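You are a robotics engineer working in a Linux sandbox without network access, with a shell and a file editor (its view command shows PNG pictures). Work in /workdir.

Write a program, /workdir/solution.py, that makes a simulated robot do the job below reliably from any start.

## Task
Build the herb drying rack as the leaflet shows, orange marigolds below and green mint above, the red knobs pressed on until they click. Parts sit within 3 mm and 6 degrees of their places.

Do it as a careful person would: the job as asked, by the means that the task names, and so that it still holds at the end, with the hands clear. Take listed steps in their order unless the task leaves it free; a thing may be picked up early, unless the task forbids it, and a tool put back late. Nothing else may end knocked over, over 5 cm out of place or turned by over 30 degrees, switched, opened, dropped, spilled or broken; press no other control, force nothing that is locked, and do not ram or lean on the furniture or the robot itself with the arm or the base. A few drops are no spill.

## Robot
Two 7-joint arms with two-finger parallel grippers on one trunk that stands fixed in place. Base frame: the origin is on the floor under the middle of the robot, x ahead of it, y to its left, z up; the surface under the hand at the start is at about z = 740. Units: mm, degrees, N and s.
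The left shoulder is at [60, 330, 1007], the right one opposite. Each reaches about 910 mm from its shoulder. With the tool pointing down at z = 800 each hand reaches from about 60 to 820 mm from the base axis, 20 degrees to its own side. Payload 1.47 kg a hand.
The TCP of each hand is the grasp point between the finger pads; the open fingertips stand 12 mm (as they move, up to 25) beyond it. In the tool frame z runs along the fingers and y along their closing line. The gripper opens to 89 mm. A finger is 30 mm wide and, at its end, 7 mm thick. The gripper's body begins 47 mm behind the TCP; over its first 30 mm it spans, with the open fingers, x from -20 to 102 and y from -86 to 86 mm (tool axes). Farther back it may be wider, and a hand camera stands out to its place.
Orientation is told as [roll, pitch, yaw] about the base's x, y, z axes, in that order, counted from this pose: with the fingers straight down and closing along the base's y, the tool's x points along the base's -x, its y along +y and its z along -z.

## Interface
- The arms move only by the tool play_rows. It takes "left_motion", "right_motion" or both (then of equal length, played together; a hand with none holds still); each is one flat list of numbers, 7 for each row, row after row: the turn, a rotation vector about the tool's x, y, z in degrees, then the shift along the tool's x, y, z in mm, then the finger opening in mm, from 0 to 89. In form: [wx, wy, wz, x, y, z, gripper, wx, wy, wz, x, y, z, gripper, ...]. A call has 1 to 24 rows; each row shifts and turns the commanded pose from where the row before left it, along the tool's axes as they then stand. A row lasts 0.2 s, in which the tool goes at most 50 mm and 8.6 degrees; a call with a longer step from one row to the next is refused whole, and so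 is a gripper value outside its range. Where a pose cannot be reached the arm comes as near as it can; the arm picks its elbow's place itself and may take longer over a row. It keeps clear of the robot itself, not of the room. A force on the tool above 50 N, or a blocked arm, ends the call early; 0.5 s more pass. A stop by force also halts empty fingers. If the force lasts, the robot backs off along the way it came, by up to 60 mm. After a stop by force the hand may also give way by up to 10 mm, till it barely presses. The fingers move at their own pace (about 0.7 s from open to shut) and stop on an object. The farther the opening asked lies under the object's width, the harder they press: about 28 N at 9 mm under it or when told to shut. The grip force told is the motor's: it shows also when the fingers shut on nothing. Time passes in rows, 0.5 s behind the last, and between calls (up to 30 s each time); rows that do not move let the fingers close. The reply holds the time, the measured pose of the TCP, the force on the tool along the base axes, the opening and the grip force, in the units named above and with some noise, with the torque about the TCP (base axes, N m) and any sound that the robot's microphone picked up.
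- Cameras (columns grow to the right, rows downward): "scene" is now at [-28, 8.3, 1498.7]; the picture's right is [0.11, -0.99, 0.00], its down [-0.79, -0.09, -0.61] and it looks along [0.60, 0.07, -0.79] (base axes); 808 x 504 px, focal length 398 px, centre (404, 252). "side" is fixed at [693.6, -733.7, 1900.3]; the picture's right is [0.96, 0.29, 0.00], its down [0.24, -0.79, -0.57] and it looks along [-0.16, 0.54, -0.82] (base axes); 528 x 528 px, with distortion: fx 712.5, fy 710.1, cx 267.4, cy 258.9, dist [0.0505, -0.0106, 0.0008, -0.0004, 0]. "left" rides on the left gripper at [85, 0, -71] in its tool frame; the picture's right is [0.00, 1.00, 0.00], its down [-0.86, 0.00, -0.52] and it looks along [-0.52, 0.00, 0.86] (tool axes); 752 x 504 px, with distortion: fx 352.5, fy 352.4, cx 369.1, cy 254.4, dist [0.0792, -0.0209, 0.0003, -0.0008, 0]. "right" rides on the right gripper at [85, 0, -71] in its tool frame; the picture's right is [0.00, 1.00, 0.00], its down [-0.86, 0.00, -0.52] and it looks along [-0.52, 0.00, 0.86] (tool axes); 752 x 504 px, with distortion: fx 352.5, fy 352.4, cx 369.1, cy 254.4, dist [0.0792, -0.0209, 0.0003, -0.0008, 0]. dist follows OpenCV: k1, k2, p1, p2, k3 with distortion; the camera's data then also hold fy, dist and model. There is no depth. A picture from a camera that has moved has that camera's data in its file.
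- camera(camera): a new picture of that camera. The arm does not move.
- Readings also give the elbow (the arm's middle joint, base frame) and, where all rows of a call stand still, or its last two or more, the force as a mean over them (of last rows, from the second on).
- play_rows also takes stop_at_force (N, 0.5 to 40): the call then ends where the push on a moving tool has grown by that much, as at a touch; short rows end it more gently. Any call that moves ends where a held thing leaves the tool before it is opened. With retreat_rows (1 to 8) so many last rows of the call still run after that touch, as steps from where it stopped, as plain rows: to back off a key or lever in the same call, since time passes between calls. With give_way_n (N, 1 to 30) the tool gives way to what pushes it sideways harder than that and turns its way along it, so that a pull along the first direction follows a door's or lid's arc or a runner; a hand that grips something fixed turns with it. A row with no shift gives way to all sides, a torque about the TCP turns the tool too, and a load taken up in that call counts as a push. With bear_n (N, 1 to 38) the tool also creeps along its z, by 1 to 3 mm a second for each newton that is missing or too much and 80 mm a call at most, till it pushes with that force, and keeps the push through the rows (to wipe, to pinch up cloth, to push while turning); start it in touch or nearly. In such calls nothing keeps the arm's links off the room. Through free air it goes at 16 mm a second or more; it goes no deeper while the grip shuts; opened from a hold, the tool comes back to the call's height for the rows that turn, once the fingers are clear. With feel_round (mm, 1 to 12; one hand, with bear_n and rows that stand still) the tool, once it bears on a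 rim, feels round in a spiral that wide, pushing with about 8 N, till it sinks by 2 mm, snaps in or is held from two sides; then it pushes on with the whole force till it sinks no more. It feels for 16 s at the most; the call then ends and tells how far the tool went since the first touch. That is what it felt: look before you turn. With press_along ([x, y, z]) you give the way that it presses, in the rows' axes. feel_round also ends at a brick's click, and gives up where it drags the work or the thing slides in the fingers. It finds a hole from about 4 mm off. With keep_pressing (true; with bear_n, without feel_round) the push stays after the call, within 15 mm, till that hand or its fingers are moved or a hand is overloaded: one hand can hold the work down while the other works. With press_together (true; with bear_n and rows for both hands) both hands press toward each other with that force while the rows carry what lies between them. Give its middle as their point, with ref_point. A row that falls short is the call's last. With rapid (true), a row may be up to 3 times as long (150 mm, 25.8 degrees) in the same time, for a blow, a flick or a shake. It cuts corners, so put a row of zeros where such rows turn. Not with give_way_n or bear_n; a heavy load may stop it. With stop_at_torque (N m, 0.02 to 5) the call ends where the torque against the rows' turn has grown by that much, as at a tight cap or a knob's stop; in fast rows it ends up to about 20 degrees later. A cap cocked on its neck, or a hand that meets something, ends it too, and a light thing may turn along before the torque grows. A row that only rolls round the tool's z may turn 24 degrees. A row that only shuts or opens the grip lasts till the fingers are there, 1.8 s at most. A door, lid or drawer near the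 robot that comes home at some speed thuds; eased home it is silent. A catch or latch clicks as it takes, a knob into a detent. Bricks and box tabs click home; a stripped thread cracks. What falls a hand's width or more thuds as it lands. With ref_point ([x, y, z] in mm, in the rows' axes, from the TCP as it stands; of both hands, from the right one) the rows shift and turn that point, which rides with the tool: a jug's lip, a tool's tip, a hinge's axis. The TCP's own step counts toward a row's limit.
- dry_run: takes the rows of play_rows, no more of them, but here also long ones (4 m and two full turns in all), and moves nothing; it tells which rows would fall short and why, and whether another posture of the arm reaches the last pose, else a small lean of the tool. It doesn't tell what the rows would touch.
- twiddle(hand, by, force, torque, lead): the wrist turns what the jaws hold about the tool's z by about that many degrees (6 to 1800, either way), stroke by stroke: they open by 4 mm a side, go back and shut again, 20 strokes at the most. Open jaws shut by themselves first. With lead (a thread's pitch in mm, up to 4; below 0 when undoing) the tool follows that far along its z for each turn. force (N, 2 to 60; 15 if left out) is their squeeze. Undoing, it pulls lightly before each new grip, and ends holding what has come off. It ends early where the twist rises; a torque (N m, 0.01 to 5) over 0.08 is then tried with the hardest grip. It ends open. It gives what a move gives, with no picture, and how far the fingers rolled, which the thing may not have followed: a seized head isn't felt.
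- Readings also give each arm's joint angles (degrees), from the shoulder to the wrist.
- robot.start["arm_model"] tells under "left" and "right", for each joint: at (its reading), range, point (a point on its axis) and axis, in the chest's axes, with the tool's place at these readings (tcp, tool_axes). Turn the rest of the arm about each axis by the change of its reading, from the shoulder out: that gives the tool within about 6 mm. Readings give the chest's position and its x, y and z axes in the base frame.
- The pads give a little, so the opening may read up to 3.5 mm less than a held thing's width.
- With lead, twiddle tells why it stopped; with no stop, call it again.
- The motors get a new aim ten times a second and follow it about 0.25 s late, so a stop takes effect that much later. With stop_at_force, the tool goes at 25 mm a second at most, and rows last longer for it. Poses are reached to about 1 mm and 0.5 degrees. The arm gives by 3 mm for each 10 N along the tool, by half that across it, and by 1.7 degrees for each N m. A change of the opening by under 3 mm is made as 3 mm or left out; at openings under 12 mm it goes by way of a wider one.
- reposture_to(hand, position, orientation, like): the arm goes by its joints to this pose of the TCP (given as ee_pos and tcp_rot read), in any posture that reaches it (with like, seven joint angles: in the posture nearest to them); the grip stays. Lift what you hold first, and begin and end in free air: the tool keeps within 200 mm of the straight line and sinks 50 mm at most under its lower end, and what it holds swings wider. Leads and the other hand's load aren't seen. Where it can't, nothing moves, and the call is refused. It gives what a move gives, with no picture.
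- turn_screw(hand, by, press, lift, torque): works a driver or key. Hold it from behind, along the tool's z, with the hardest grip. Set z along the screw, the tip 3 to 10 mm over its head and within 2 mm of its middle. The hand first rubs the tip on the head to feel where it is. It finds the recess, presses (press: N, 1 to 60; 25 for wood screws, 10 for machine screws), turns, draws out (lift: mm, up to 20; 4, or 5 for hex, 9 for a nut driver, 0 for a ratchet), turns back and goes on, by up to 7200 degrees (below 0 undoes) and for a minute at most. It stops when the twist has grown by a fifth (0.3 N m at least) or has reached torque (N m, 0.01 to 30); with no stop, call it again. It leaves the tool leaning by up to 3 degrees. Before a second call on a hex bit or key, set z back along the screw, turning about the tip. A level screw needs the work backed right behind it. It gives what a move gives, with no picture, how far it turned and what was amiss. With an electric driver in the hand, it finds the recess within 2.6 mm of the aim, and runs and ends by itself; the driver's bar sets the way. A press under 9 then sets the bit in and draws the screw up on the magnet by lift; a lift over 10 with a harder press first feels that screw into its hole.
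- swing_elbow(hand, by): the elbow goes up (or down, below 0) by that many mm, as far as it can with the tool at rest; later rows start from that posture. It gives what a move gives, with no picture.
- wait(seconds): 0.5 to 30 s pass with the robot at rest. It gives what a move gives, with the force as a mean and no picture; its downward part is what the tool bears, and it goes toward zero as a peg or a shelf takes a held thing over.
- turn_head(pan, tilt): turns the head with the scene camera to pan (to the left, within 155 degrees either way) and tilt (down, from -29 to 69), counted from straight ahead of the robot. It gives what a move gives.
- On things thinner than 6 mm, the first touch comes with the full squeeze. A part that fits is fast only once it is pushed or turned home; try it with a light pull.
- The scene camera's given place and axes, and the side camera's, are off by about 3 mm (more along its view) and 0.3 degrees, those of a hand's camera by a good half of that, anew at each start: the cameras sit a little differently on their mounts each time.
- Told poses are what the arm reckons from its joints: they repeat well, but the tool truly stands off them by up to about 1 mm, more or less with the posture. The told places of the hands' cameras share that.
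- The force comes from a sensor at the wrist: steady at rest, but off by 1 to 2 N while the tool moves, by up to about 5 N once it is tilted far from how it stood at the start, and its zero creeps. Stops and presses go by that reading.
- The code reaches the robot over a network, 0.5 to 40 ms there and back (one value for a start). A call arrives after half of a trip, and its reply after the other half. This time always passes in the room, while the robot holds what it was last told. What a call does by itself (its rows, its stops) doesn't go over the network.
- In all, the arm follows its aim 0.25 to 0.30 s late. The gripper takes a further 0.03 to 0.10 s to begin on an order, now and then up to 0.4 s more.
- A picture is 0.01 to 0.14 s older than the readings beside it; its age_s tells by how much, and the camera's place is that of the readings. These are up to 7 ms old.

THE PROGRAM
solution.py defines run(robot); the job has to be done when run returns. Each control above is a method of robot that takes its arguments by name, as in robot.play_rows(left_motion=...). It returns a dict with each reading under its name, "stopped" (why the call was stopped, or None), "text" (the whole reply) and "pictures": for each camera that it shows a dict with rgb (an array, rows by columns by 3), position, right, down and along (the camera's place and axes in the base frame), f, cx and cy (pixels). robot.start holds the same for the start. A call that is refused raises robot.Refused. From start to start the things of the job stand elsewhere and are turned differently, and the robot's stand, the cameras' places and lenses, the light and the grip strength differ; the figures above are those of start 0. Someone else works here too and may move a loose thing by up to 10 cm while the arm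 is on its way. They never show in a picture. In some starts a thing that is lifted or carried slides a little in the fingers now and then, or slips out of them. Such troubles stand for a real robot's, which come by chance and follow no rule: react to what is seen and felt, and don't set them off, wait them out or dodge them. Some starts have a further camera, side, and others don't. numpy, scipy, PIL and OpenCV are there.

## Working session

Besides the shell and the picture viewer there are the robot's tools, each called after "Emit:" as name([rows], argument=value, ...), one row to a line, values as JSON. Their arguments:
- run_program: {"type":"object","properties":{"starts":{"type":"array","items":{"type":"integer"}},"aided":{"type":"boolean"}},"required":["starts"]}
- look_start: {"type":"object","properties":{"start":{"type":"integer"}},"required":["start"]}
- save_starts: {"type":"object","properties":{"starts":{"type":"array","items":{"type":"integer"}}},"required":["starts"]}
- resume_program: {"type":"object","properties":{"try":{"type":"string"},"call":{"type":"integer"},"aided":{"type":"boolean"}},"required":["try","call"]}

Start 0 reads:
time_s: 0.0
left_ee_pos: [429.5, 318.1, 1023.5]
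left_tcp_rot: [0.1, -0.1, 0.1]
left_ft_force: [0.0, 0.0, 0.0]
left_ft_torque: [0.0, 0.0, 0.0]
left_grip_width: 88.8
left_grasp_force: 0.1
left_joint angles: [75.3, -44.6, -54.2, 126.1, -35.0, 84.9, -145.8]
left_elbow: [55.1, 519.0, 1237.0]
right_ee_pos: [381.1, -89.4, 1077.9]
right_tcp_rot: [0.0, 0.0, 0.0]
right_ft_force: [0.0, 0.0, 0.0]
right_ft_torque: [0.0, 0.0, 0.0]
right_grip_width: 88.8
right_grasp_force: 0.1
right_joint angles: [45.8, -15.2, -7.7, 114.3, -2.0, 80.7, -141.2]
right_elbow: [46.8, -353.8, 1303.2]
chest position: [-0.1, -0.1, 1007.1]
chest axes: [[1.0, 0.0, 0.0], [0.0, 1.0, 0.0], [0.0, 0.0, 1.0]]
head pan, tilt: [6.4, 52.6]
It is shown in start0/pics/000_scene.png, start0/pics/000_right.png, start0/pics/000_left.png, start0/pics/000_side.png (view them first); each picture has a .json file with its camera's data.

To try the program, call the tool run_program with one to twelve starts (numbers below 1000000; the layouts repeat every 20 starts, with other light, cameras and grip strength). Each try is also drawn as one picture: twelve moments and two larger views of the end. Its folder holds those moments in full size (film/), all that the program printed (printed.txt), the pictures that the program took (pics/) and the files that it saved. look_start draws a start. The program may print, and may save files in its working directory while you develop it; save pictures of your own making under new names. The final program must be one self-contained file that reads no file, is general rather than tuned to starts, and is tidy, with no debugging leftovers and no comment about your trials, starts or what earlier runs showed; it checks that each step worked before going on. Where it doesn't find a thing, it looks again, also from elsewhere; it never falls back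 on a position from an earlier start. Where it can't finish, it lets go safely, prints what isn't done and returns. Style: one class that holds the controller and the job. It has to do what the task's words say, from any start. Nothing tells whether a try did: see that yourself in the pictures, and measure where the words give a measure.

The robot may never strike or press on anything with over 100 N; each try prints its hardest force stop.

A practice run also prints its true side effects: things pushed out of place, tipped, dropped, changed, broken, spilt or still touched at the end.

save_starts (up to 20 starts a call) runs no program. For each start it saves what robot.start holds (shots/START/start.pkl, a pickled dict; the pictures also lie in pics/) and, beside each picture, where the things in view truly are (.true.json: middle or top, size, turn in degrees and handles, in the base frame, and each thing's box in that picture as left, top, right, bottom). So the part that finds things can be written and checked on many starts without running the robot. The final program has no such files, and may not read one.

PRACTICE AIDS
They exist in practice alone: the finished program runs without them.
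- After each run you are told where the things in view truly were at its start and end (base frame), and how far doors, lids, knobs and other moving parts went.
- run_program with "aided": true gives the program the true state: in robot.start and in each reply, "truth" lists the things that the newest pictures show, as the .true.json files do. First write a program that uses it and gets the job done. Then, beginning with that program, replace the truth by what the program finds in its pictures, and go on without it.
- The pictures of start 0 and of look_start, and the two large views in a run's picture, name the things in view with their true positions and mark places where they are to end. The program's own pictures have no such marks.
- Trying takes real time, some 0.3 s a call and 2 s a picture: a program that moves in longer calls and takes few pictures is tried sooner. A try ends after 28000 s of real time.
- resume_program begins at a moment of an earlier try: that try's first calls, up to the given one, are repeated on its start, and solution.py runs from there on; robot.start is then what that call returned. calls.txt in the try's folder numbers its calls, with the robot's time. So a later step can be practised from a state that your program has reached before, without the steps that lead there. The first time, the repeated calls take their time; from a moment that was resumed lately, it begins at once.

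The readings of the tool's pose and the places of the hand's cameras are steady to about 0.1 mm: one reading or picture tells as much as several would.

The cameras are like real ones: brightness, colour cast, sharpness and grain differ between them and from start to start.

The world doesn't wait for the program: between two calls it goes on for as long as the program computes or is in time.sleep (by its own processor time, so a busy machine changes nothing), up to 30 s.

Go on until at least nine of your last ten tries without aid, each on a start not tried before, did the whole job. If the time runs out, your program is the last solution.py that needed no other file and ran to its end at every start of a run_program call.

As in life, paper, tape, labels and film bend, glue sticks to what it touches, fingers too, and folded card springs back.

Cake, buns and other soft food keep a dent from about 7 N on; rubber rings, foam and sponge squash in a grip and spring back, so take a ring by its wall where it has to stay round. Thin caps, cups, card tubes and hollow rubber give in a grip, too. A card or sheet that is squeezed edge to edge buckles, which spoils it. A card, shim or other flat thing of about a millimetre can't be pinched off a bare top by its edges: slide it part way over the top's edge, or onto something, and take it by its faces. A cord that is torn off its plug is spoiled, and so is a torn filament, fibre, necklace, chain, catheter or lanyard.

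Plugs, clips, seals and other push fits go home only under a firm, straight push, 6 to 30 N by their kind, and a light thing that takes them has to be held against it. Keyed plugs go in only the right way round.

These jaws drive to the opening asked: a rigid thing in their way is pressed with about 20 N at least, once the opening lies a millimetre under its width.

```bash
cd /workdir; ls -laR . | head -50; cat start0/pics/*.json; nproc; free -g; python3 -V
```

```text
.:
total 16
drwxr-xr-x  4 agent agent 4096 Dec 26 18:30 .
drwxr-xr-x 22 root  root  4096 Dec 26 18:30 ..
drwxr-xr-x  2 agent agent 4096 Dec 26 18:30 pics
drwxr-xr-x  3 agent agent 4096 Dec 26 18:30 start0

./pics:
total 8
drwxr-xr-x 2 agent agent 4096 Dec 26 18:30 .
drwxr-xr-x 4 agent agent 4096 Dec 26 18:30 ..

./start0:
total 12
drwxr-xr-x 3 agent agent 4096 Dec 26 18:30 .
drwxr-xr-x 4 agent agent 4096 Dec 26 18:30 ..
drwxr-xr-x 2 agent agent 4096 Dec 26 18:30 pics

./start0/pics:
total 2000
drwxr-xr-x 2 agent agent   4096 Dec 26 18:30 .
drwxr-xr-x 3 agent agent   4096 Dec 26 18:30 ..
-rw-r--r-- 1 agent agent    272 Jan  1  1970 000_left.json
-rw-r--r-- 1 agent agent 479650 Jan  1  1970 000_left.png
-rw-r--r-- 1 agent agent    269 Jan  1  1970 000_right.json
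-rw-r--r-- 1 agent agent 525968 Jan  1  1970 000_right.png
-rw-r--r-- 1 agent agent    194 Jan  1  1970 000_scene.json
-rw-r--r-- 1 agent agent 622998 Jan  1  1970 000_scene.png
-rw-r--r-- 1 agent agent    274 Jan  1  1970 000_side.json
-rw-r--r-- 1 agent agent 383979 Jan  1  1970 000_side.png
{"position": [344.9, 318.2, 1093.6], "right": [-0.001, 1.0, -0.0004], "down": [0.8558, 0.0011, 0.5174], "along": [0.5174, 0.0003, -0.8558], "f": 352.5, "cx": 369.1, "cy": 254.4, "fy": 352.4, "dist": [0.0792, -0.0209, 0.0003, -0.0008, 0], "model": "radial", "age_s": 0.048}{"position": [295.9, -89.9, 1148.7], "right": [0.0006, 1.0, -0.0017], "down": [0.856, 0.0003, 0.517], "along": [0.517, -0.0018, -0.856], "f": 352.5, "cx": 369.1, "cy": 254.4, "fy": 352.4, "dist": [0.0792, -0.0209, 0.0003, -0.0008, 0], "model": "radial", "age_s": 0.038}{"position": [-28.0, 8.3, 1498.7], "right": [0.1114, -0.9938, 0.0], "down": [-0.7899, -0.0885, -0.6068], "along": [0.6031, 0.0676, -0.7948], "f": 398.4, "cx": 404.0, "cy": 252.0, "age_s": 0.028}{"position": [693.6, -733.7, 1900.3], "right": [0.9577, 0.2876, 0.0], "down": [0.2365, -0.7876, -0.5689], "along": [-0.1636, 0.5449, -0.8224], "f": 712.5, "cx": 267.4, "cy": 258.9, "fy": 710.1, "dist": [0.0505, -0.0106, 0.0008, -0.0004, 0], "model": "radial", "age_s": 0.02}2
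               total        used        free      shared  buff/cache   available
Mem:               3           0           3           0           0           3
Swap:              0           0           0
Python 3.13.15
```

View /workdir/start0/pics/000_scene.png

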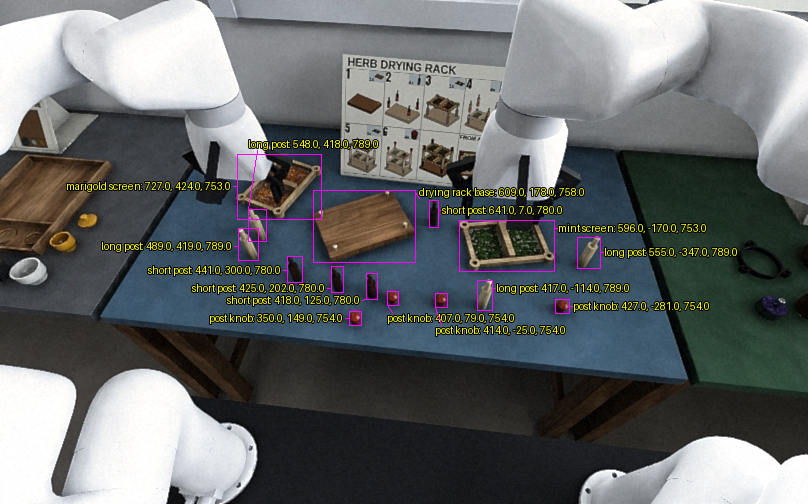

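View /workdir/start0/pics/000_right.png

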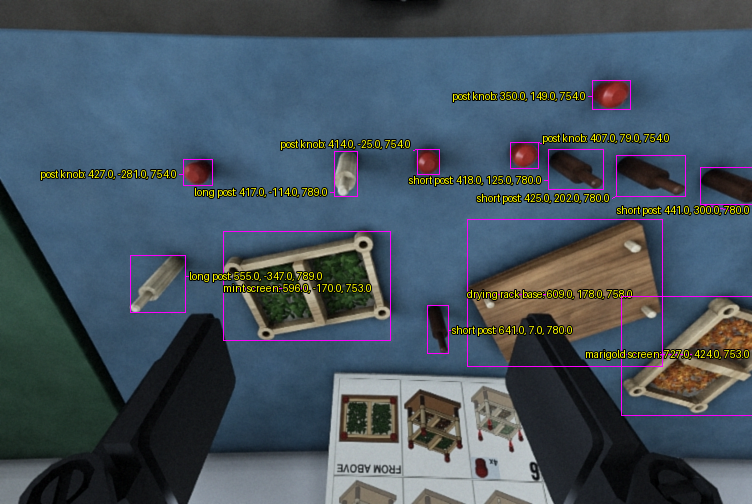

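View /workdir/start0/pics/000_left.png

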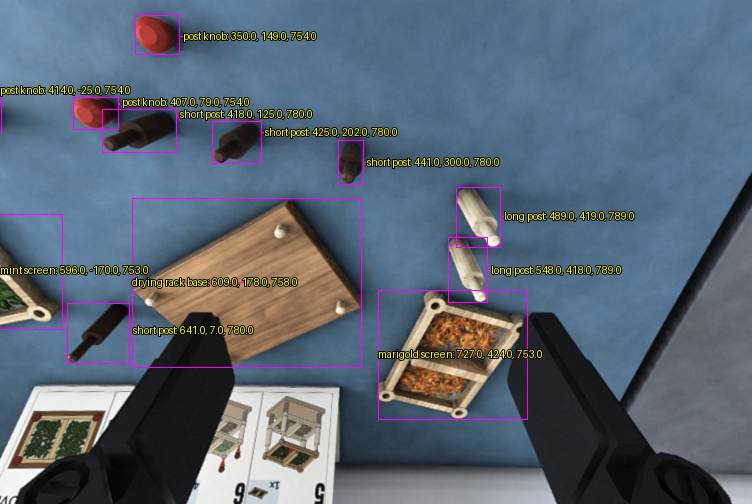

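View /workdir/start0/pics/000_side.png

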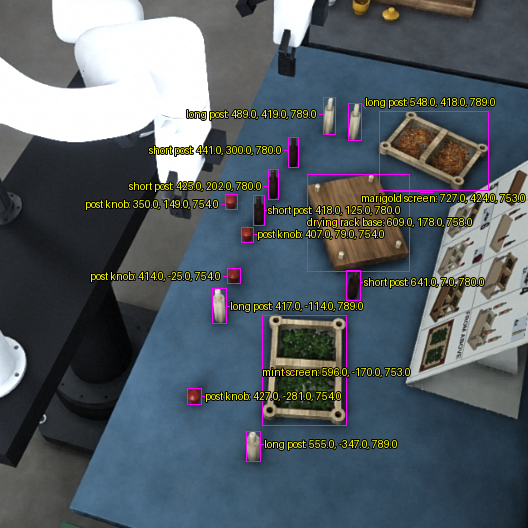

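Emit:
save_starts(starts=[0,1,2,3,4,5,6,7,8,9,10,11,12,13,14,15,16,17,18,19])

```text
shots/0: start.pkl, pics/000_scene.true.json, pics/000_right.true.json, pics/000_left.true.json, pics/000_side.true.json
shots/1: start.pkl, pics/000_scene.true.json, pics/000_right.true.json, pics/000_left.true.json, pics/000_side.true.json
shots/2: start.pkl, pics/000_scene.true.json, pics/000_right.true.json, pics/000_left.true.json, pics/000_side.true.json
shots/3: start.pkl, pics/000_scene.true.json, pics/000_right.true.json, pics/000_left.true.json, pics/000_side.true.json
shots/4: start.pkl, pics/000_scene.true.json, pics/000_right.true.json, pics/000_left.true.json, pics/000_side.true.json
shots/5: start.pkl, pics/000_scene.true.json, pics/000_right.true.json, pics/000_left.true.json, pics/000_side.true.json
shots/6: start.pkl, pics/000_scene.true.json, pics/000_right.true.json, pics/000_left.true.json, pics/000_side.true.json
shots/7: start.pkl, pics/000_scene.true.json, pics/000_right.true.json, pics/000_left.true.json, pics/000_side.true.json
shots/8: start.pkl, pics/000_scene.true.json, pics/000_right.true.json, pics/000_left.true.json, pics/000_side.true.json
shots/9: start.pkl, pics/000_scene.true.json, pics/000_right.true.json, pics/000_left.true.json, pics/000_side.true.json
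shots/10: start.pkl, pics/000_scene.true.json, pics/000_right.true.json, pics/000_left.true.json, pics/000_side.true.json
shots/11: start.pkl, pics/000_scene.true.json, pics/000_right.true.json, pics/000_left.true.json, pics/000_side.true.json
shots/12: start.pkl, pics/000_scene.true.json, pics/000_right.true.json, pics/000_left.true.json, pics/000_side.true.json
shots/13: start.pkl, pics/000_scene.true.json, pics/000_right.true.json, pics/000_left.true.json, pics/000_side.true.json
shots/14: start.pkl, pics/000_scene.true.json, pics/000_right.true.json, pics/000_left.true.json, pics/000_side.true.json
shots/15: start.pkl, pics/000_scene.true.json, pics/000_right.true.json, pics/000_left.true.json, pics/000_side.true.json
shots/16: start.pkl, pics/000_scene.true.json, pics/000_right.true.json, pics/000_left.true.json, pics/000_side.true.json
shots/17: start.pkl, pics/000_scene.true.json, pics/000_right.true.json, pics/000_left.true.json, pics/000_side.true.json
shots/18: start.pkl, pics/000_scene.true.json, pics/000_right.true.json, pics/000_left.true.json, pics/000_side.true.json
shots/19: start.pkl, pics/000_scene.true.json, pics/000_right.true.json, pics/000_left.true.json, pics/000_side.true.json
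```

```bash
cd /workdir; ls shots/0 shots/0/pics; cat shots/0/pics/000_scene.true.json; python3 -c "
import pickle
s=pickle.load(open('shots/0/start.pkl','rb'))
for k,v in s.items():
    if k=='pictures':
        for c,p in v.items(): print(c,{a:(b if a!='rgb' else b.shape) for a,b in p.items()})
    else: print(k,repr(v))
"; pip list 2>/dev/null; which gcc g++ cc
```

```text
shots/0:
pics
start.pkl

shots/0/pics:
000_left.json
000_left.png
000_left.true.json
000_right.json
000_right.png
000_right.true.json
000_scene.json
000_scene.png
000_scene.true.json
000_side.json
000_side.png
000_side.true.json
{"time_s": 0.0, "things": [{"name": "drying rack base", "centre": [609.0, 178.0, 758.0], "size": [212.0, 152.0, 37.0], "yaw": 120.0, "tilt": 0, "foot_top_z": [740.0, 777.0], "box": [313, 190, 415, 262]}, {"name": "marigold screen", "centre": [727.0, 424.0, 753.0], "size": [200.0, 140.0, 26.0], "yaw": 161.0, "tilt": 0, "foot_top_z": [740.0, 766.0], "handles": [[727.0, 424.0, 759.0]], "box": [237, 154, 321, 219]}, {"name": "mint screen", "centre": [596.0, -170.0, 753.0], "size": [200.0, 140.0, 26.0], "yaw": -77.0, "tilt": 0, "foot_top_z": [740.0, 766.0], "handles": [[596.0, -170.0, 759.0]], "box": [459, 220, 554, 271]}, {"name": "short post", "centre": [418.0, 125.0, 780.0], "size": [21.0, 21.0, 81.0], "yaw": -42.0, "tilt": 0, "foot_top_z": [740.0, 821.0], "box": [366, 273, 377, 299]}, {"name": "long post", "centre": [489.0, 419.0, 789.0], "size": [21.0, 21.0, 98.0], "yaw": -121.0, "tilt": 0, "foot_top_z": [740.0, 838.0], "box": [238, 228, 258, 260]}, {"name": "short post", "centre": [425.0, 202.0, 780.0], "size": [21.0, 21.0, 81.0], "yaw": 36.0, "tilt": 0, "foot_top_z": [740.0, 821.0], "box": [331, 266, 343, 292]}, {"name": "long post", "centre": [417.0, -114.0, 789.0], "size":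 [21.0, 21.0, 98.0], "yaw": -104.0, "tilt": 0, "foot_top_z": [740.0, 838.0], "box": [477, 280, 492, 310]}, {"name": "short post", "centre": [441.0, 300.0, 780.0], "size": [21.0, 21.0, 81.0], "yaw": -68.0, "tilt": 0, "foot_top_z": [740.0, 821.0], "box": [287, 256, 302, 282]}, {"name": "long post", "centre": [548.0, 418.0, 789.0], "size": [21.0, 21.0, 98.0], "yaw": -113.0, "tilt": 0, "foot_top_z": [740.0, 838.0], "box": [248, 209, 266, 241]}, {"name": "short post", "centre": [641.0, 7.0, 780.0], "size": [21.0, 21.0, 81.0], "yaw": 88.0, "tilt": 0, "foot_top_z": [740.0, 821.0], "box": [429, 200, 438, 227]}, {"name": "long post", "centre": [555.0, -347.0, 789.0], "size": [21.0, 21.0, 98.0], "yaw": -56.0, "tilt": 0, "foot_top_z": [740.0, 838.0], "box": [577, 237, 600, 268]}, {"name": "post knob", "centre": [427.0, -281.0, 754.0], "size": [24.0, 24.0, 28.0], "yaw": 136.0, "tilt": 0, "foot_top_z": [740.0, 768.0], "box": [555, 299, 569, 313]}, {"name": "post knob", "centre": [407.0, 79.0, 754.0], "size": [24.0, 24.0, 28.0], "yaw": -176.0, "tilt": 0, "foot_top_z": [740.0, 768.0], "box": [387, 291, 398, 305]}, {"name": "post knob", "centre": [350.0, 149.0, 754.0], "size": [24.0, 24.0, 28.0], "yaw": 32.0, "tilt": 0, "foot_top_z": [740.0, 768.0], "box": [349, 311, 361, 325]}, {"name": "post knob", "centre": [414.0, -25.0, 754.0], "size": [24.0, 24.0, 28.0], "yaw": 168.0, "tilt": 0, "foot_top_z": [740.0, 768.0], "box": [435, 293, 447, 307]}]}stopped None
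text 'time_s: 0.0\nleft_ee_pos: [429.5, 318.1, 1023.5]\nleft_tcp_rot: [0.1, -0.1, 0.1]\nleft_ft_force: [0.0, 0.0, 0.0]\nleft_ft_torque: [0.0, 0.0, 0.0]\nleft_grip_width: 88.8\nleft_grasp_force: 0.1\nleft_joint angles: [75.3, -44.6, -54.2, 126.1, -35.0, 84.9, -145.8]\nleft_elbow: [55.1, 519.0, 1237.0]\nright_ee_pos: [381.1, -89.4, 1077.9]\nright_tcp_rot: [0.0, 0.0, 0.0]\nright_ft_force: [0.0, 0.0, 0.0]\nright_ft_torque: [0.0, 0.0, 0.0]\nright_grip_width: 88.8\nright_grasp_force: 0.1\nright_joint angles: [45.8, -15.2, -7.7, 114.3, -2.0, 80.7, -141.2]\nright_elbow: [46.8, -353.8, 1303.2]\nchest position: [-0.1, -0.1, 1007.1]\nchest axes: [[1.0, 0.0, 0.0], [0.0, 1.0, 0.0], [0.0, 0.0, 1.0]]\nhead pan, tilt: [6.4, 52.6]'
time_s 0.0
left_ee_pos [429.5, 318.1, 1023.5]
left_tcp_rot [0.1, -0.1, 0.1]
left_ft_force [0.0, 0.0, 0.0]
left_ft_torque [0.0, 0.0, 0.0]
left_grip_width 88.8
left_grasp_force 0.1
left_joint angles [75.3, -44.6, -54.2, 126.1, -35.0, 84.9, -145.8]
left_elbow [55.1, 519.0, 1237.0]
right_ee_pos [381.1, -89.4, 1077.9]
right_tcp_rot [0.0, 0.0, 0.0]
right_ft_force [0.0, 0.0, 0.0]
right_ft_torque [0.0, 0.0, 0.0]
right_grip_width 88.8
right_grasp_force 0.1
right_joint angles [45.8, -15.2, -7.7, 114.3, -2.0, 80.7, -141.2]
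right_elbow [46.8, -353.8, 1303.2]
chest position [-0.1, -0.1, 1007.1]
chest axes [[1.0, 0.0, 0.0], [0.0, 1.0, 0.0], [0.0, 0.0, 1.0]]
head pan, tilt [6.4, 52.6]
scene {'position': array([ -28. ,    8.3, 1498.7]), 'right': array([ 0.1114, -0.9938,  0.    ]), 'down': array([-0.7899, -0.0885, -0.6068]), 'along': array([ 0.6031,  0.0676, -0.7948]), 'f': 398.4, 'cx': 404.0, 'cy': 252.0, 'age_s': 0.028, 'rgb': (504, 808, 3)}
right {'position': array([ 295.9,  -89.9, 1148.7]), 'right': array([ 6.0e-04,  1.0e+00, -1.7e-03]), 'down': array([8.56e-01, 3.00e-04, 5.17e-01]), 'along': array([ 0.517 , -0.0018, -0.856 ]), 'f': 352.5, 'cx': 369.1, 'cy': 254.4, 'fy': 352.4, 'dist': array([ 0.0792, -0.0209,  0.0003, -0.0008,  0.    ]), 'model': 'radial', 'age_s': 0.038, 'rgb': (504, 752, 3)}
left {'position': array([ 344.9,  318.2, 1093.6]), 'right': array([-1.e-03,  1.e+00, -4.e-04]), 'down': array([0.8558, 0.0011, 0.5174]), 'along': array([ 5.174e-01,  3.000e-04, -8.558e-01]), 'f': 352.5, 'cx': 369.1, 'cy': 254.4, 'fy': 352.4, 'dist': array([ 0.0792, -0.0209,  0.0003, -0.0008,  0.    ]), 'model': 'radial', 'age_s': 0.048, 'rgb': (504, 752, 3)}
side {'position': array([ 693.6, -733.7, 1900.3]), 'right': array([0.9577, 0.2876, 0.    ]), 'down': array([ 0.2365, -0.7876, -0.5689]), 'along': array([-0.1636,  0.5449, -0.8224]), 'f': 712.5, 'cx': 267.4, 'cy': 258.9, 'fy': 710.1, 'dist': array([ 0.0505, -0.0106,  0.0008, -0.0004,  0.    ]), 'model': 'radial', 'age_s': 0.02, 'rgb': (528, 528, 3)}
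arm_model {'left': {'at': [75.34, -44.58, -54.24, 126.1, -34.96, 84.93, -145.77], 'range': [[-175.0, 175.0], [-116.0, 118.0], [-175.0, 175.0], [-3.0, 181.0], [-175.0, 175.0], [-95.0, 178.0], [-175.0, 175.0]], 'point': [[60.0, 330.0, 0.0], [60.0, 330.0, 0.0], [7.9, 529.0, 208.7], [54.7, 518.6, 230.2], [366.5, 360.5, 263.3], [366.5, 360.5, 263.3], [429.4, 317.9, 166.3]], 'axis': [[0.0, 0.0, -1.0], [0.9674, 0.2532, 0.0], [0.1777, -0.6791, -0.7122], [0.4191, 0.7071, -0.5696], [-0.8241, 0.5595, 0.0882], [0.5618, 0.8273, 0.0013], [-0.0009, -0.001, 1.0]], 'slides': [False, False, False, False, False, False, False], 'tcp': [429.6, 318.1, 16.5], 'tool_axes': [[-1.0, -0.0009, -0.0009], [-0.0009, 1.0, 0.001], [0.0009, 0.001, -1.0]]}, 'right': {'at': [45.81, -15.17, -7.7, 114.33, -2.04, 80.7, -141.25], 'range': [[-175.0, 175.0], [-116.0, 118.0], [-175.0, 175.0], [-3.0, 181.0], [-175.0, 175.0], [-95.0, 178.0], [-175.0, 175.0]], 'point': [[60.0, -330.0, 0.0], [60.0, -330.0, 0.0], [6.5, -385.0, 282.8], [46.6, -353.9, 296.4], [321.8, -136.8, 317.6], [321.8, -136.8, 317.6], [381.2, -89.3, 220.6]], 'axis': [[0.0, 0.0, 1.0], [-0.717, 0.6971, 0.0], [-0.1824, -0.1876, 0.9651], [-0.6204, 0.7835, 0.035], [0.7702, 0.6171, -0.1614], [-0.6253, 0.7804, -0.0001], [0.0002, 0.0, -1.0]], 'slides': [False, False, False, False, False, False, False], 'tcp': [381.2, -89.3, 70.8], 'tool_axes': [[-1.0, 0.0008, -0.0002], [0.0008, 1.0, 0.0], [0.0002, 0.0, -1.0]]}}which: no gcc in (/usr/local/sbin:/usr/local/bin:/usr/sbin:/usr/bin:/sbin:/bin)
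which: no g++ in (/usr/local/sbin:/usr/local/bin:/usr/sbin:/usr/bin:/sbin:/bin)
which: no cc in (/usr/local/sbin:/usr/local/bin:/usr/sbin:/usr/bin:/sbin:/bin)
```

```bash
cd /workdir; python3 -c "
import numpy, scipy, cv2, PIL; print(numpy.__version__, scipy.__version__, cv2.__version__, PIL.__version__)
import pkgutil; print([m.name for m in pkgutil.iter_modules() if 'site-packages' in str(getattr(m.module_finder,'path',''))])
"
cat > summ.py <<'E'
import pickle, json, glob, numpy as np
for i in range(20):
    s=pickle.load(open(f'shots/{i}/start.pkl','rb'))
    th={}
    for f in glob.glob(f'shots/{i}/pics/*.true.json'):
        for t in json.load(open(f))['things']:
            th[(t['name'],tuple(t['centre']))]=t
    print('---',i,s['left_ee_pos'],s['right_ee_pos'],s['left_tcp_rot'],s['right_tcp_rot'],s['head pan, tilt'],s['chest position'],list(s.get('pictures',{k:0 for k in s if k in('scene','side','left','right')}).keys()))
    names=sorted(set(k[0] for k in th))
    for n in names:
        L=[t for k,t in th.items() if k[0]==n]
        print('  ',n,L[0]['size'],L[0]['foot_top_z'],[(int(t['centre'][0]),int(t['centre'][1]),int(t['yaw']))+((t['tilt'],) if t['tilt'] else ()) for t in L])
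E
python3 summ.py
```

```text
2.3.5 1.16.1 4.12.0 12.3.0
['OpenGL', 'PIL', 'absl', 'etils', 'fsspec', 'glfw', 'importlib_resources', 'mujoco', 'numpy', 'scipy', 'typing_extensions', 'zipp']
--- 0 [429.5, 318.1, 1023.5] [381.1, -89.4, 1077.9] [0.1, -0.1, 0.1] [0.0, 0.0, 0.0] [6.4, 52.6] [-0.1, -0.1, 1007.1] ['scene', 'right', 'left', 'side']
   drying rack base [212.0, 152.0, 37.0] [740.0, 777.0] [(609, 178, 120)]
   long post [21.0, 21.0, 98.0] [740.0, 838.0] [(489, 419, -121), (417, -114, -104), (548, 418, -113), (555, -347, -56)]
   marigold screen [200.0, 140.0, 26.0] [740.0, 766.0] [(727, 424, 161)]
   mint screen [200.0, 140.0, 26.0] [740.0, 766.0] [(596, -170, -77)]
   post knob [24.0, 24.0, 28.0] [740.0, 768.0] [(427, -281, 136), (407, 79, -176), (350, 149, 32), (414, -25, 168)]
   short post [21.0, 21.0, 81.0] [740.0, 821.0] [(418, 125, -42), (425, 202, 36), (441, 300, -68), (641, 7, 88)]
--- 1 [412.4, 339.3, 1026.1] [461.0, -39.5, 997.9] [0.0, 0.0, 0.0] [0.2, 0.0, -0.1] [10.4, 56.0] [0.1, 0.1, 1006.9] ['scene', 'right', 'left', 'side']
   drying rack base [212.0, 152.0, 37.0] [740.0, 777.0] [(553, 117, 16)]
   leaflet [420.0, 193.0, 265.0] [740.0, 1005.0] [(820, 48, -91)]
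   long post [21.0, 21.0, 98.0] [740.0, 838.0] [(440, 391, -85), (403, -89, -65), (483, 464, -124), (367, -255, -87)]
   marigold screen [200.0, 140.0, 26.0] [740.0, 766.0] [(637, 385, -95)]
   mint screen [200.0, 140.0, 26.0] [740.0, 766.0] [(585, -214, -71)]
   post knob [24.0, 24.0, 28.0] [740.0, 768.0] [(363, 425, 11), (494, 329, 152), (399, 199, 99), (286, 65, 140)]
   short post [21.0, 21.0, 81.0] [740.0, 821.0] [(423, 536, 35), (337, 68, -49), (399, 77, 175), (650, -16, -140)]
--- 2 [469.0, 323.4, 1014.7] [449.7, -107.5, 1008.1] [-0.2, -0.1, 0.1] [-0.1, 0.1, 0.0] [8.6, 56.9] [-0.1, -0.0, 1006.9] ['scene', 'right', 'left', 'side']
   drying rack base [212.0, 152.0, 37.0] [740.0, 777.0] [(488, 72, 176)]
   leaflet [420.0, 193.0, 265.0] [740.0, 1005.0] [(776, 148, -86)]
   long post [21.0, 21.0, 98.0] [740.0, 838.0] [(427, 471, -78), (529, -67, -77), (404, 394, -63), (417, -125, -104)]
   marigold screen [200.0, 140.0, 26.0] [740.0, 766.0] [(616, 492, 11)]
   mint screen [200.0, 140.0, 26.0] [740.0, 766.0] [(582, -279, 27)]
   post knob [24.0, 24.0, 28.0] [740.0, 768.0] [(413, 202, -12), (631, 220, -81), (360, -50, -86), (618, -43, 41)]
   short post [21.0, 21.0, 81.0] [740.0, 821.0] [(581, 234, -56), (273, 52, -95), (341, 293, -15), (514, 235, -79)]
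--- 3 [460.1, 446.0, 1028.4] [461.9, -23.7, 1011.0] [0.0, 0.0, 0.0] [0.0, 0.0, 0.0] [7.0, 55.4] [-0.1, -0.1, 1007.0] ['scene', 'right', 'left', 'side']
   drying rack base [212.0, 152.0, 37.0] [740.0, 777.0] [(520, 112, -95)]
   leaflet [420.0, 193.0, 265.0] [740.0, 1005.0] [(796, 26, -88)]
   long post [21.0, 21.0, 98.0] [740.0, 838.0] [(413, 436, -96), (446, -28, -71), (358, 493, -60), (298, -169, -97)]
   marigold screen [200.0, 140.0, 26.0] [740.0, 766.0] [(551, 470, 79)]
   mint screen [200.0, 140.0, 26.0] [740.0, 766.0] [(545, -269, 180)]
   post knob [24.0, 24.0, 28.0] [740.0, 768.0] [(395, -35, -150), (409, 267, 155), (340, 7, -115), (278, 204, -180)]
   short post [21.0, 21.0, 81.0] [740.0, 821.0] [(277, 406, -6), (318, -101, -148), (641, 230, -36), (344, 218, -119)]
--- 4 [422.4, 327.9, 1011.7] [455.4, -82.6, 998.6] [0.0, -0.1, 0.1] [0.0, 0.0, 0.0] [12.5, 53.1] [-0.3, 0.1, 1006.9] ['scene', 'right', 'left', 'side']
   drying rack base [212.0, 152.0, 37.0] [740.0, 777.0] [(553, 173, 79)]
   long post [21.0, 21.0, 98.0] [740.0, 838.0] [(450, 469, -111), (450, -182, -102), (448, 411, -127), (506, -212, -97)]
   marigold screen [200.0, 140.0, 26.0] [740.0, 766.0] [(618, 453, 26)]
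   mint screen [200.0, 140.0, 26.0] [740.0, 766.0] [(616, -88, 5)]
   post knob [24.0, 24.0, 28.0] [740.0, 768.0] [(446, 550, 108), (466, 351, -159), (368, 382, 179), (366, 68, -94)]
   short post [21.0, 21.0, 81.0] [740.0, 821.0] [(414, 85, -5), (428, -227, 154), (693, 249, -89), (379, -90, 43)]
--- 5 [548.1, 320.9, 997.3] [443.1, -133.9, 1024.2] [0.0, 0.0, 0.1] [0.1, -0.2, 0.1] [14.6, 55.5] [0.1, -0.2, 1007.0] ['scene', 'right', 'left', 'side']
   drying rack base [212.0, 152.0, 37.0] [740.0, 777.0] [(567, 183, -74)]
   leaflet [420.0, 193.0, 265.0] [740.0, 1005.0] [(825, 225, -88)]
   long post [21.0, 21.0, 98.0] [740.0, 838.0] [(381, 467, -66), (416, -172, -71), (379, 544, -78), (456, -276, -89)]
   marigold screen [200.0, 140.0, 26.0] [740.0, 766.0] [(549, 472, -99)]
   mint screen [200.0, 140.0, 26.0] [740.0, 766.0] [(623, -203, -164)]
   post knob [24.0, 24.0, 28.0] [740.0, 768.0] [(288, 98, 173), (406, 363, -103), (435, 187, 1), (332, 264, -89)]
   short post [21.0, 21.0, 81.0] [740.0, 821.0] [(408, 75, -155), (336, -21, 56), (325, 364, 28), (414, -84, -173)]
--- 6 [391.5, 246.6, 1068.0] [381.4, -90.1, 1083.9] [0.0, -0.1, 0.0] [0.0, -0.1, 0.0] [9.4, 52.9] [0.2, -0.3, 1007.2] ['scene', 'right', 'left', 'side']
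   drying rack base [212.0, 152.0, 37.0] [740.0, 777.0] [(620, 140, -90)]
   long post [21.0, 21.0, 98.0] [740.0, 838.0] [(628, 405, -62), (391, -102, -58), (504, 465, -106), (530, -208, -86)]
   marigold screen [200.0, 140.0, 26.0] [740.0, 766.0] [(826, 460, -174)]
   mint screen [200.0, 140.0, 26.0] [740.0, 766.0] [(699, -167, 92)]
   post knob [24.0, 24.0, 28.0] [740.0, 768.0] [(466, 76, 76), (681, -17, 175), (622, 328, -15), (420, -155, 54)]
   short post [21.0, 21.0, 81.0] [740.0, 821.0] [(453, 310, 139), (429, -56, -97), (497, 139, 134), (560, -67, -3)]
--- 7 [416.7, 202.0, 1058.2] [439.1, -146.2, 984.8] [0.0, 0.0, 0.0] [0.0, 0.0, 0.1] [15.3, 59.4] [-0.1, -0.0, 1007.0] ['scene', 'right', 'left', 'side']
   drying rack base [212.0, 152.0, 37.0] [740.0, 777.0] [(560, 126, 73)]
   long post [21.0, 21.0, 98.0] [740.0, 838.0] [(411, 275, -57), (345, -230, -127), (365, 368, -122), (384, -289, -72)]
   marigold screen [200.0, 140.0, 26.0] [740.0, 766.0] [(553, 443, -72)]
   mint screen [200.0, 140.0, 26.0] [740.0, 766.0] [(692, -260, 6)]
   post knob [24.0, 24.0, 28.0] [740.0, 768.0] [(397, 214, 0), (411, 33, 74), (304, 350, -6), (625, -93, -22)]
   short post [21.0, 21.0, 81.0] [740.0, 821.0] [(513, 293, 119), (580, -103, -30), (395, 160, -92), (352, -15, 32)]
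--- 8 [494.7, 108.0, 1011.4] [408.5, -218.4, 1091.9] [0.0, 0.0, 0.0] [0.0, 0.1, 0.0] [-0.6, 56.2] [-0.1, -0.1, 1007.1] ['scene', 'right', 'left', 'side']
   drying rack base [212.0, 152.0, 37.0] [740.0, 777.0] [(520, -10, -90)]
   leaflet [420.0, 193.0, 265.0] [740.0, 1005.0] [(768, 17, -90)]
   long post [21.0, 21.0, 98.0] [740.0, 838.0] [(350, 290, -84), (508, -200, -121), (399, 339, -115), (397, -370, -58)]
   marigold screen [200.0, 140.0, 26.0] [740.0, 766.0] [(562, 286, -81)]
   mint screen [200.0, 140.0, 26.0] [740.0, 766.0] [(661, -396, 74)]
   post knob [24.0, 24.0, 28.0] [740.0, 768.0] [(381, -93, 79), (316, -158, 143), (512, 130, -73), (314, 135, 110)]
   short post [21.0, 21.0, 81.0] [740.0, 821.0] [(311, -46, 122), (563, -172, 179), (623, 139, 114), (399, 35, 89)]
--- 9 [429.8, 172.4, 1069.4] [409.5, -216.2, 1029.0] [0.0, 0.0, 0.2] [0.0, -0.1, 0.0] [12.5, 58.4] [-0.1, 0.1, 1007.0] ['scene', 'right', 'left', 'side']
   drying rack base [212.0, 152.0, 37.0] [740.0, 777.0] [(479, 62, 95)]
   leaflet [420.0, 193.0, 265.0] [740.0, 1005.0] [(760, 13, -84)]
   long post [21.0, 21.0, 98.0] [740.0, 838.0] [(318, 386, -61), (277, -112, -56), (255, 386, -74), (424, -157, -105)]
   marigold screen [200.0, 140.0, 26.0] [740.0, 766.0] [(509, 431, -104)]
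   mint screen [200.0, 140.0, 26.0] [740.0, 766.0] [(537, -174, -86)]
   post knob [24.0, 24.0, 28.0] [740.0, 768.0] [(461, 275, -115), (542, 236, 166), (352, 481, -129), (279, 89, 178)]
   short post [21.0, 21.0, 81.0] [740.0, 821.0] [(334, 4, -162), (370, -310, -120), (323, 294, -25), (370, -225, -37)]
--- 10 [434.9, 292.1, 1032.8] [428.4, -175.7, 1057.8] [0.1, 0.0, 0.0] [-0.2, -0.1, 0.2] [17.0, 56.7] [-0.1, 0.1, 1006.7] ['scene', 'right', 'left', 'side']
   drying rack base [212.0, 152.0, 37.0] [740.0, 777.0] [(545, 155, -84)]
   leaflet [420.0, 193.0, 265.0] [740.0, 1005.0] [(802, 154, -88)]
   long post [21.0, 21.0, 98.0] [740.0, 838.0] [(510, 347, -57), (437, -31, -108), (294, 474, -70), (404, -219, -106)]
   marigold screen [200.0, 140.0, 26.0] [740.0, 766.0] [(625, 520, 49)]
   mint screen [200.0, 140.0, 26.0] [740.0, 766.0] [(605, -75, 89)]
   post knob [24.0, 24.0, 28.0] [740.0, 768.0] [(323, 197, 94), (480, 14, 175), (285, 129, 83), (377, 250, 146)]
   short post [21.0, 21.0, 81.0] [740.0, 821.0] [(363, 193, 11), (394, 8, -170), (297, 431, -159), (361, -234, -17)]
--- 11 [454.1, 277.3, 1059.2] [366.4, -137.1, 1077.0] [0.0, 0.0, 0.1] [0.2, 0.2, -0.1] [11.7, 59.1] [0.1, 0.1, 1007.1] ['scene', 'right', 'left', 'side']
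   drying rack base [212.0, 152.0, 37.0] [740.0, 777.0] [(472, 195, -114)]
   leaflet [420.0, 193.0, 265.0] [740.0, 1005.0] [(726, 12, -86)]
   long post [21.0, 21.0, 98.0] [740.0, 838.0] [(283, 434, -97), (427, -203, -128), (384, 480, -128), (287, -258, -98)]
   marigold screen [200.0, 140.0, 26.0] [740.0, 766.0] [(527, 524, -108)]
   mint screen [200.0, 140.0, 26.0] [740.0, 766.0] [(499, -95, 1)]
   post knob [24.0, 24.0, 28.0] [740.0, 768.0] [(302, 287, 42), (260, 46, 175), (306, 213, 18), (293, -39, 79)]
   short post [21.0, 21.0, 81.0] [740.0, 821.0] [(291, 159, -78), (351, -372, 124), (347, 361, 2), (248, -236, 3)]
--- 12 [430.0, 171.0, 1075.6] [438.0, -252.9, 1072.7] [0.0, 0.0, 0.0] [0.0, 0.0, 0.0] [5.3, 54.7] [-0.0, 0.1, 1007.0] ['scene', 'right', 'left', 'side']
   drying rack base [212.0, 152.0, 37.0] [740.0, 777.0] [(532, 23, 89)]
   long post [21.0, 21.0, 98.0] [740.0, 838.0] [(417, 285, -69), (416, -280, -81), (478, 401, -83), (461, -306, -108)]
   marigold screen [200.0, 140.0, 26.0] [740.0, 766.0] [(645, 375, 79)]
   mint screen [200.0, 140.0, 26.0] [740.0, 766.0] [(590, -273, -93)]
   post knob [24.0, 24.0, 28.0] [740.0, 768.0] [(298, 114, -178), (358, -105, -57), (367, 251, -89), (389, 25, -98)]
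   short post [21.0, 21.0, 81.0] [740.0, 821.0] [(289, 177, 48), (403, -67, -101), (315, 308, -166), (358, 90, -11)]
--- 13 [400.4, 231.8, 1046.1] [375.8, -110.9, 1067.2] [0.0, 0.0, 0.0] [0.0, -0.1, 0.0] [4.3, 57.2] [0.2, 0.2, 1006.8] ['scene', 'right', 'left', 'side']
   drying rack base [212.0, 152.0, 37.0] [740.0, 777.0] [(482, 58, -31)]
   long post [21.0, 21.0, 98.0] [740.0, 838.0] [(434, 229, -122), (457, -256, -83), (373, 396, -96), (300, -283, -125)]
   marigold screen [200.0, 140.0, 26.0] [740.0, 766.0] [(585, 318, 84)]
   mint screen [200.0, 140.0, 26.0] [740.0, 766.0] [(571, -254, 80)]
   post knob [24.0, 24.0, 28.0] [740.0, 768.0] [(289, 11, -35), (322, 198, 168), (316, 272, 115), (427, -439, 159)]
   short post [21.0, 21.0, 81.0] [740.0, 821.0] [(397, 285, 71), (324, -205, -31), (326, 131, 178), (400, -177, 58)]
--- 14 [431.7, 168.6, 1051.6] [395.9, -239.5, 1042.7] [0.0, -0.1, 0.1] [0.0, 0.0, 0.0] [0.9, 58.1] [0.0, 0.1, 1007.0] ['scene', 'right', 'left', 'side']
   drying rack base [212.0, 152.0, 37.0] [740.0, 777.0] [(503, 65, -74)]
   leaflet [420.0, 193.0, 265.0] [740.0, 1005.0] [(773, 89, -88)]
   long post [21.0, 21.0, 98.0] [740.0, 838.0] [(496, 270, -90), (380, -108, -73), (374, 370, -67), (452, -158, -58)]
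   marigold screen [200.0, 140.0, 26.0] [740.0, 766.0] [(605, 423, 17)]
   mint screen [200.0, 140.0, 26.0] [740.0, 766.0] [(571, -183, -93)]
   post knob [24.0, 24.0, 28.0] [740.0, 768.0] [(348, 181, -83), (356, -28, -172), (423, 479, -97), (282, -100, 175)]
   short post [21.0, 21.0, 81.0] [740.0, 821.0] [(286, 176, -145), (313, -19, 83), (446, 289, -8), (332, -316, -120)]
--- 15 [439.2, 466.6, 1017.9] [390.1, -35.2, 1064.5] [0.0, 0.0, 0.1] [0.0, 0.0, 0.0] [18.6, 56.3] [0.0, -0.1, 1006.9] ['scene', 'right', 'left', 'side']
   drying rack base [212.0, 152.0, 37.0] [740.0, 777.0] [(447, 180, 172)]
   long post [21.0, 21.0, 98.0] [740.0, 838.0] [(296, 459, -51), (379, -80, -71), (448, 575, -69), (319, -148, -94)]
   marigold screen [200.0, 140.0, 26.0] [740.0, 766.0] [(607, 500, -83)]
   mint screen [200.0, 140.0, 26.0] [740.0, 766.0] [(560, -101, -124)]
   post knob [24.0, 24.0, 28.0] [740.0, 768.0] [(374, 376, -136), (277, 277, 150), (292, -20, 60), (502, 357, 165)]
   short post [21.0, 21.0, 81.0] [740.0, 821.0] [(516, 302, -174), (646, 266, 164), (431, 447, -36), (363, 54, 58)]
--- 16 [435.0, 157.9, 1019.6] [434.2, -160.9, 1070.8] [0.0, 0.1, 0.1] [0.0, -0.1, 0.0] [0.0, 56.6] [0.2, 0.0, 1006.9] ['scene', 'right', 'left', 'side']
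   drying rack base [212.0, 152.0, 37.0] [740.0, 777.0] [(544, 58, 88)]
   leaflet [420.0, 193.0, 265.0] [740.0, 1005.0] [(738, 90, -90)]
   long post [21.0, 21.0, 98.0] [740.0, 838.0] [(264, 290, -74), (293, -137, -91), (258, 428, -128), (358, -205, -90)]
   marigold screen [200.0, 140.0, 26.0] [740.0, 766.0] [(588, 460, 10)]
   mint screen [200.0, 140.0, 26.0] [740.0, 766.0] [(612, -266, 168)]
   post knob [24.0, 24.0, 28.0] [740.0, 768.0] [(399, 375, 128), (366, 33, 44), (317, 62, -120), (270, -285, -86)]
   short post [21.0, 21.0, 81.0] [740.0, 821.0] [(316, 122, -63), (263, -333, 130), (297, 247, -94), (365, -134, -150)]
--- 17 [468.1, 317.7, 1052.2] [441.0, -140.9, 983.2] [0.0, 0.0, 0.0] [0.0, 0.0, 0.0] [12.4, 56.5] [-0.0, 0.1, 1007.0] ['scene', 'right', 'left', 'side']
   drying rack base [212.0, 152.0, 37.0] [740.0, 777.0] [(492, 232, -78)]
   leaflet [420.0, 193.0, 265.0] [740.0, 1005.0] [(780, 97, -92)]
   long post [21.0, 21.0, 98.0] [740.0, 838.0] [(323, 361, -119), (358, -34, -127), (344, 466, -118), (323, -216, -67)]
   marigold screen [200.0, 140.0, 26.0] [740.0, 766.0] [(565, 494, -13)]
   mint screen [200.0, 140.0, 26.0] [740.0, 766.0] [(526, -24, 93)]
   post knob [24.0, 24.0, 28.0] [740.0, 768.0] [(249, 488, 98), (354, -99, -11), (325, 169, 105), (313, -148, 81)]
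   short post [21.0, 21.0, 81.0] [740.0, 821.0] [(240, 194, 144), (318, 51, 55), (353, 579, -8), (363, -273, -87)]
--- 18 [465.4, 242.0, 1046.4] [425.9, -181.9, 1020.8] [-0.1, 0.0, 0.0] [0.0, 0.0, 0.0] [-0.4, 55.4] [0.0, -0.0, 1007.0] ['scene', 'right', 'left', 'side']
   drying rack base [212.0, 152.0, 37.0] [740.0, 777.0] [(596, -12, 177)]
   long post [21.0, 21.0, 98.0] [740.0, 838.0] [(355, 334, -72), (467, -198, -73), (421, 287, -90), (399, -248, -60)]
   marigold screen [200.0, 140.0, 26.0] [740.0, 766.0] [(654, 397, 42)]
   mint screen [200.0, 140.0, 26.0] [740.0, 766.0] [(587, -306, -94)]
   post knob [24.0, 24.0, 28.0] [740.0, 768.0] [(643, 123, -85), (323, 211, 169), (386, -14, -161), (522, 141, -78)]
   short post [21.0, 21.0, 81.0] [740.0, 821.0] [(387, 194, 95), (386, -185, -105), (523, 217, -6), (486, -149, -119)]
--- 19 [437.3, 152.1, 988.6] [435.1, -155.2, 1042.5] [-0.1, -0.1, 0.0] [0.1, 0.1, 0.2] [3.3, 55.2] [-0.1, -0.0, 1007.0] ['scene', 'right', 'left', 'side']
   drying rack base [212.0, 152.0, 37.0] [740.0, 777.0] [(572, 23, 166)]
   leaflet [420.0, 193.0, 265.0] [740.0, 1005.0] [(842, 86, -92)]
   long post [21.0, 21.0, 98.0] [740.0, 838.0] [(468, 287, -65), (439, -287, -69), (551, 465, -65), (505, -365, -103)]
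   marigold screen [200.0, 140.0, 26.0] [740.0, 766.0] [(635, 299, 93)]
   mint screen [200.0, 140.0, 26.0] [740.0, 766.0] [(585, -214, 92)]
   post knob [24.0, 24.0, 28.0] [740.0, 768.0] [(365, 167, 152), (517, 154, -94), (471, 237, -66), (351, -206, -114)]
   short post [21.0, 21.0, 81.0] [740.0, 821.0] [(362, 232, 150), (385, -70, -158), (424, 459, -121), (336, -53, 153)]
```

```bash
cd /workdir; python3 -c "
from PIL import Image
for k in range(2):
    W=Image.new('RGB',(808*2,504*3))
    for j in range(6):
        W.paste(Image.open(f'shots/{k*6+j}/pics/000_scene.png'),((j%2)*808,(j//2)*504))
    W.save(f'/tmp/m{k}.png')
"
```

```text
(no output)
```

View /tmp/m0.png

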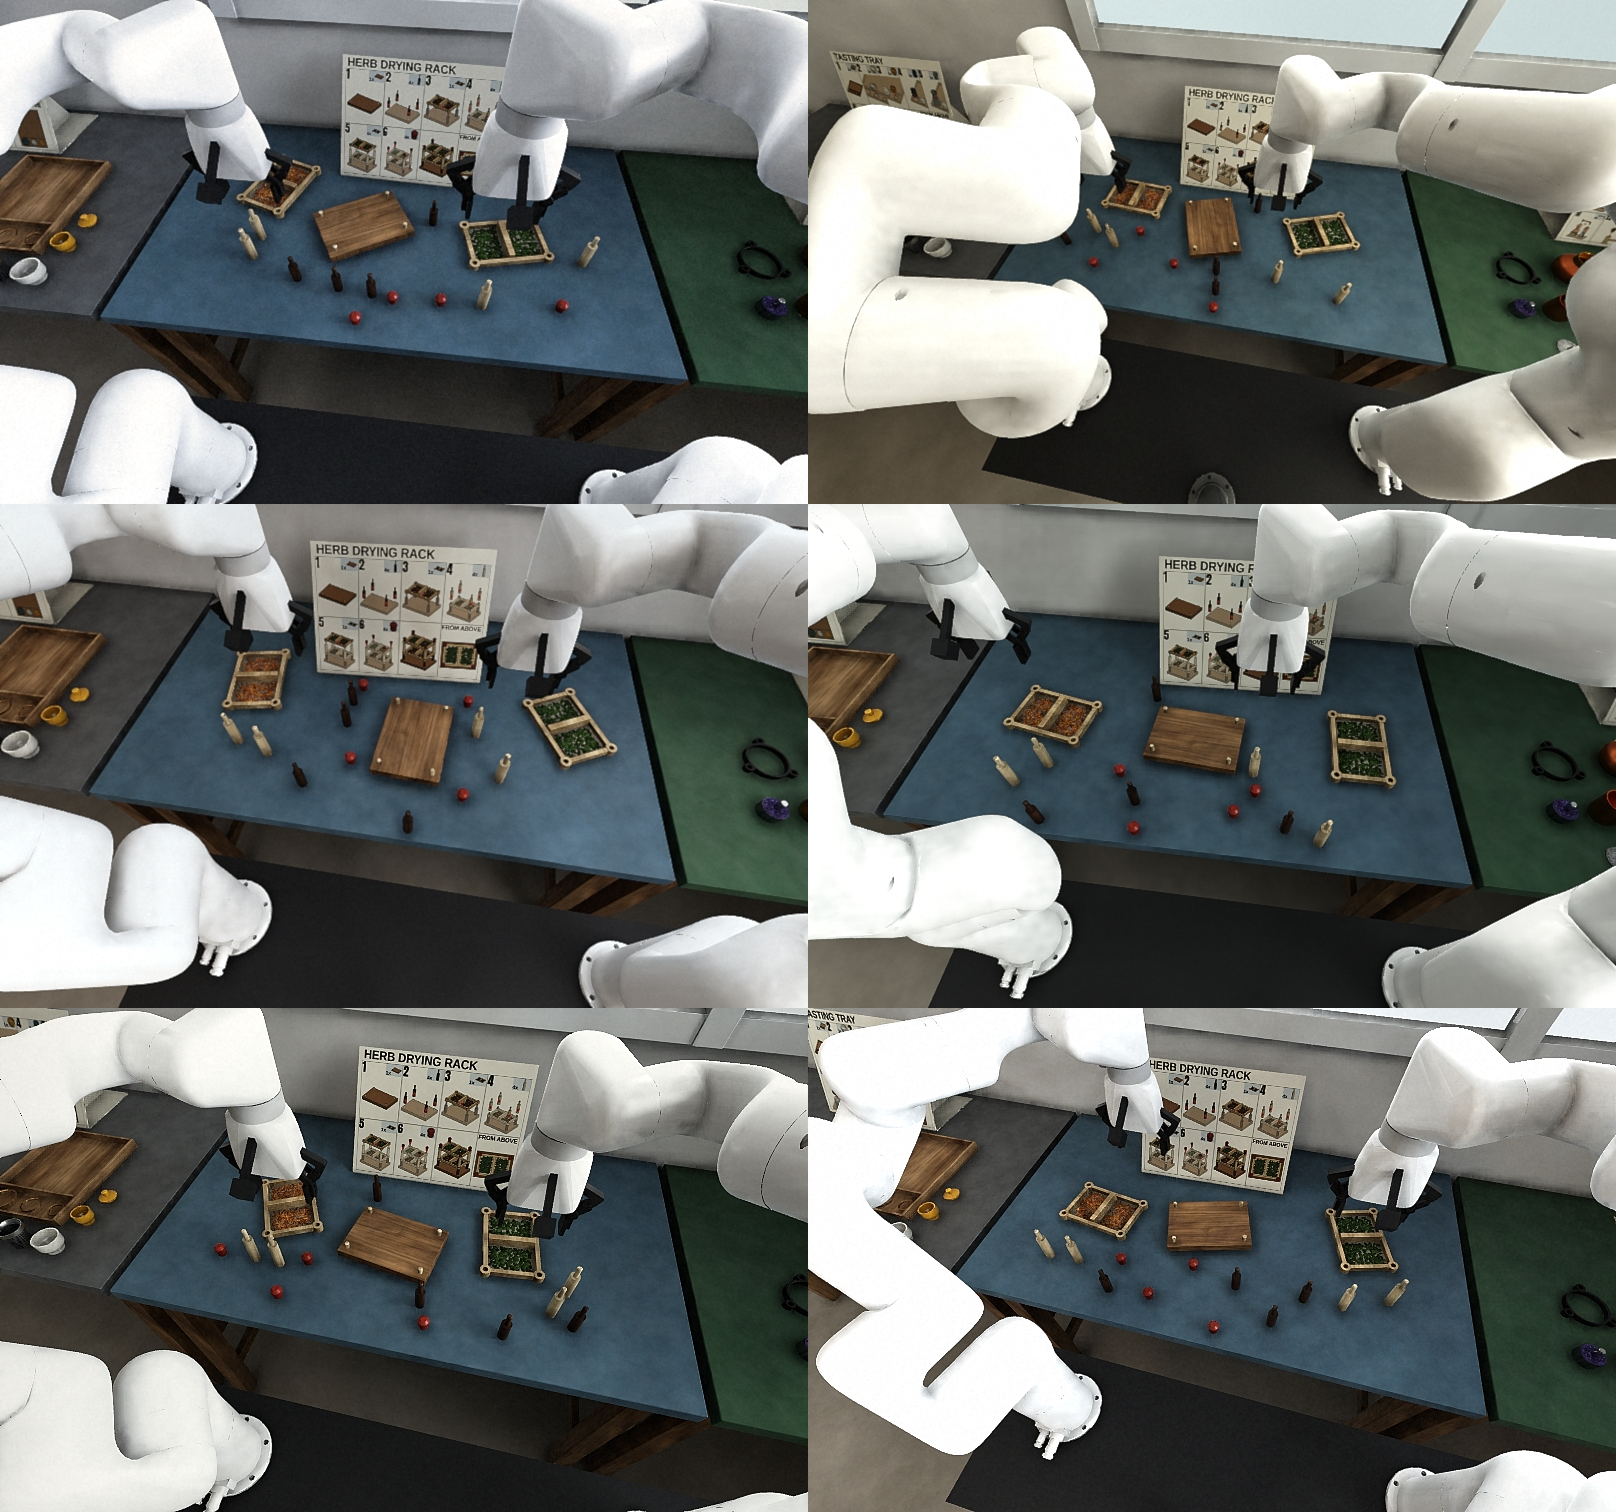

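```bash
cd /workdir; python3 -c "
from PIL import Image
im=Image.open('shots/2/pics/000_scene.png').crop((300,30,510,190)).resize((1470,1120),Image.LANCZOS); im.save('/tmp/a.png')
W=Image.new('RGB',(752*2,504*3))
for j,(s,c) in enumerate([(1,'left'),(1,'right'),(2,'left'),(2,'right'),(5,'left'),(5,'right')]):
    W.paste(Image.open(f'shots/{s}/pics/000_{c}.png'),((j%2)*752,(j//2)*504))
W.save('/tmp/b.png')
"; cat shots/1/pics/000_scene.true.json | head -c 600
```

```text
{"time_s": 0.0, "things": [{"name": "drying rack base", "centre": [553.0, 117.0, 758.0], "size": [212.0, 152.0, 37.0], "yaw": 16.0, "tilt": 0, "foot_top_z": [740.0, 777.0], "box": [377, 198, 434, 258]}, {"name": "marigold screen", "centre": [637.0, 385.0, 753.0], "size": [200.0, 140.0, 26.0], "yaw": -95.0, "tilt": 0, "foot_top_z": [740.0, 766.0], "handles": [[637.0, 385.0, 759.0]], "box": [293, 179, 364, 219]}, {"name": "mint screen", "centre": [585.0, -214.0, 753.0], "size": [200.0, 140.0, 26.0], "yaw": -71.0, "tilt": 0, "foot_top_z": [740.0, 766.0], "handles": [[585.0, -214.0, 759.0]], "box"
```

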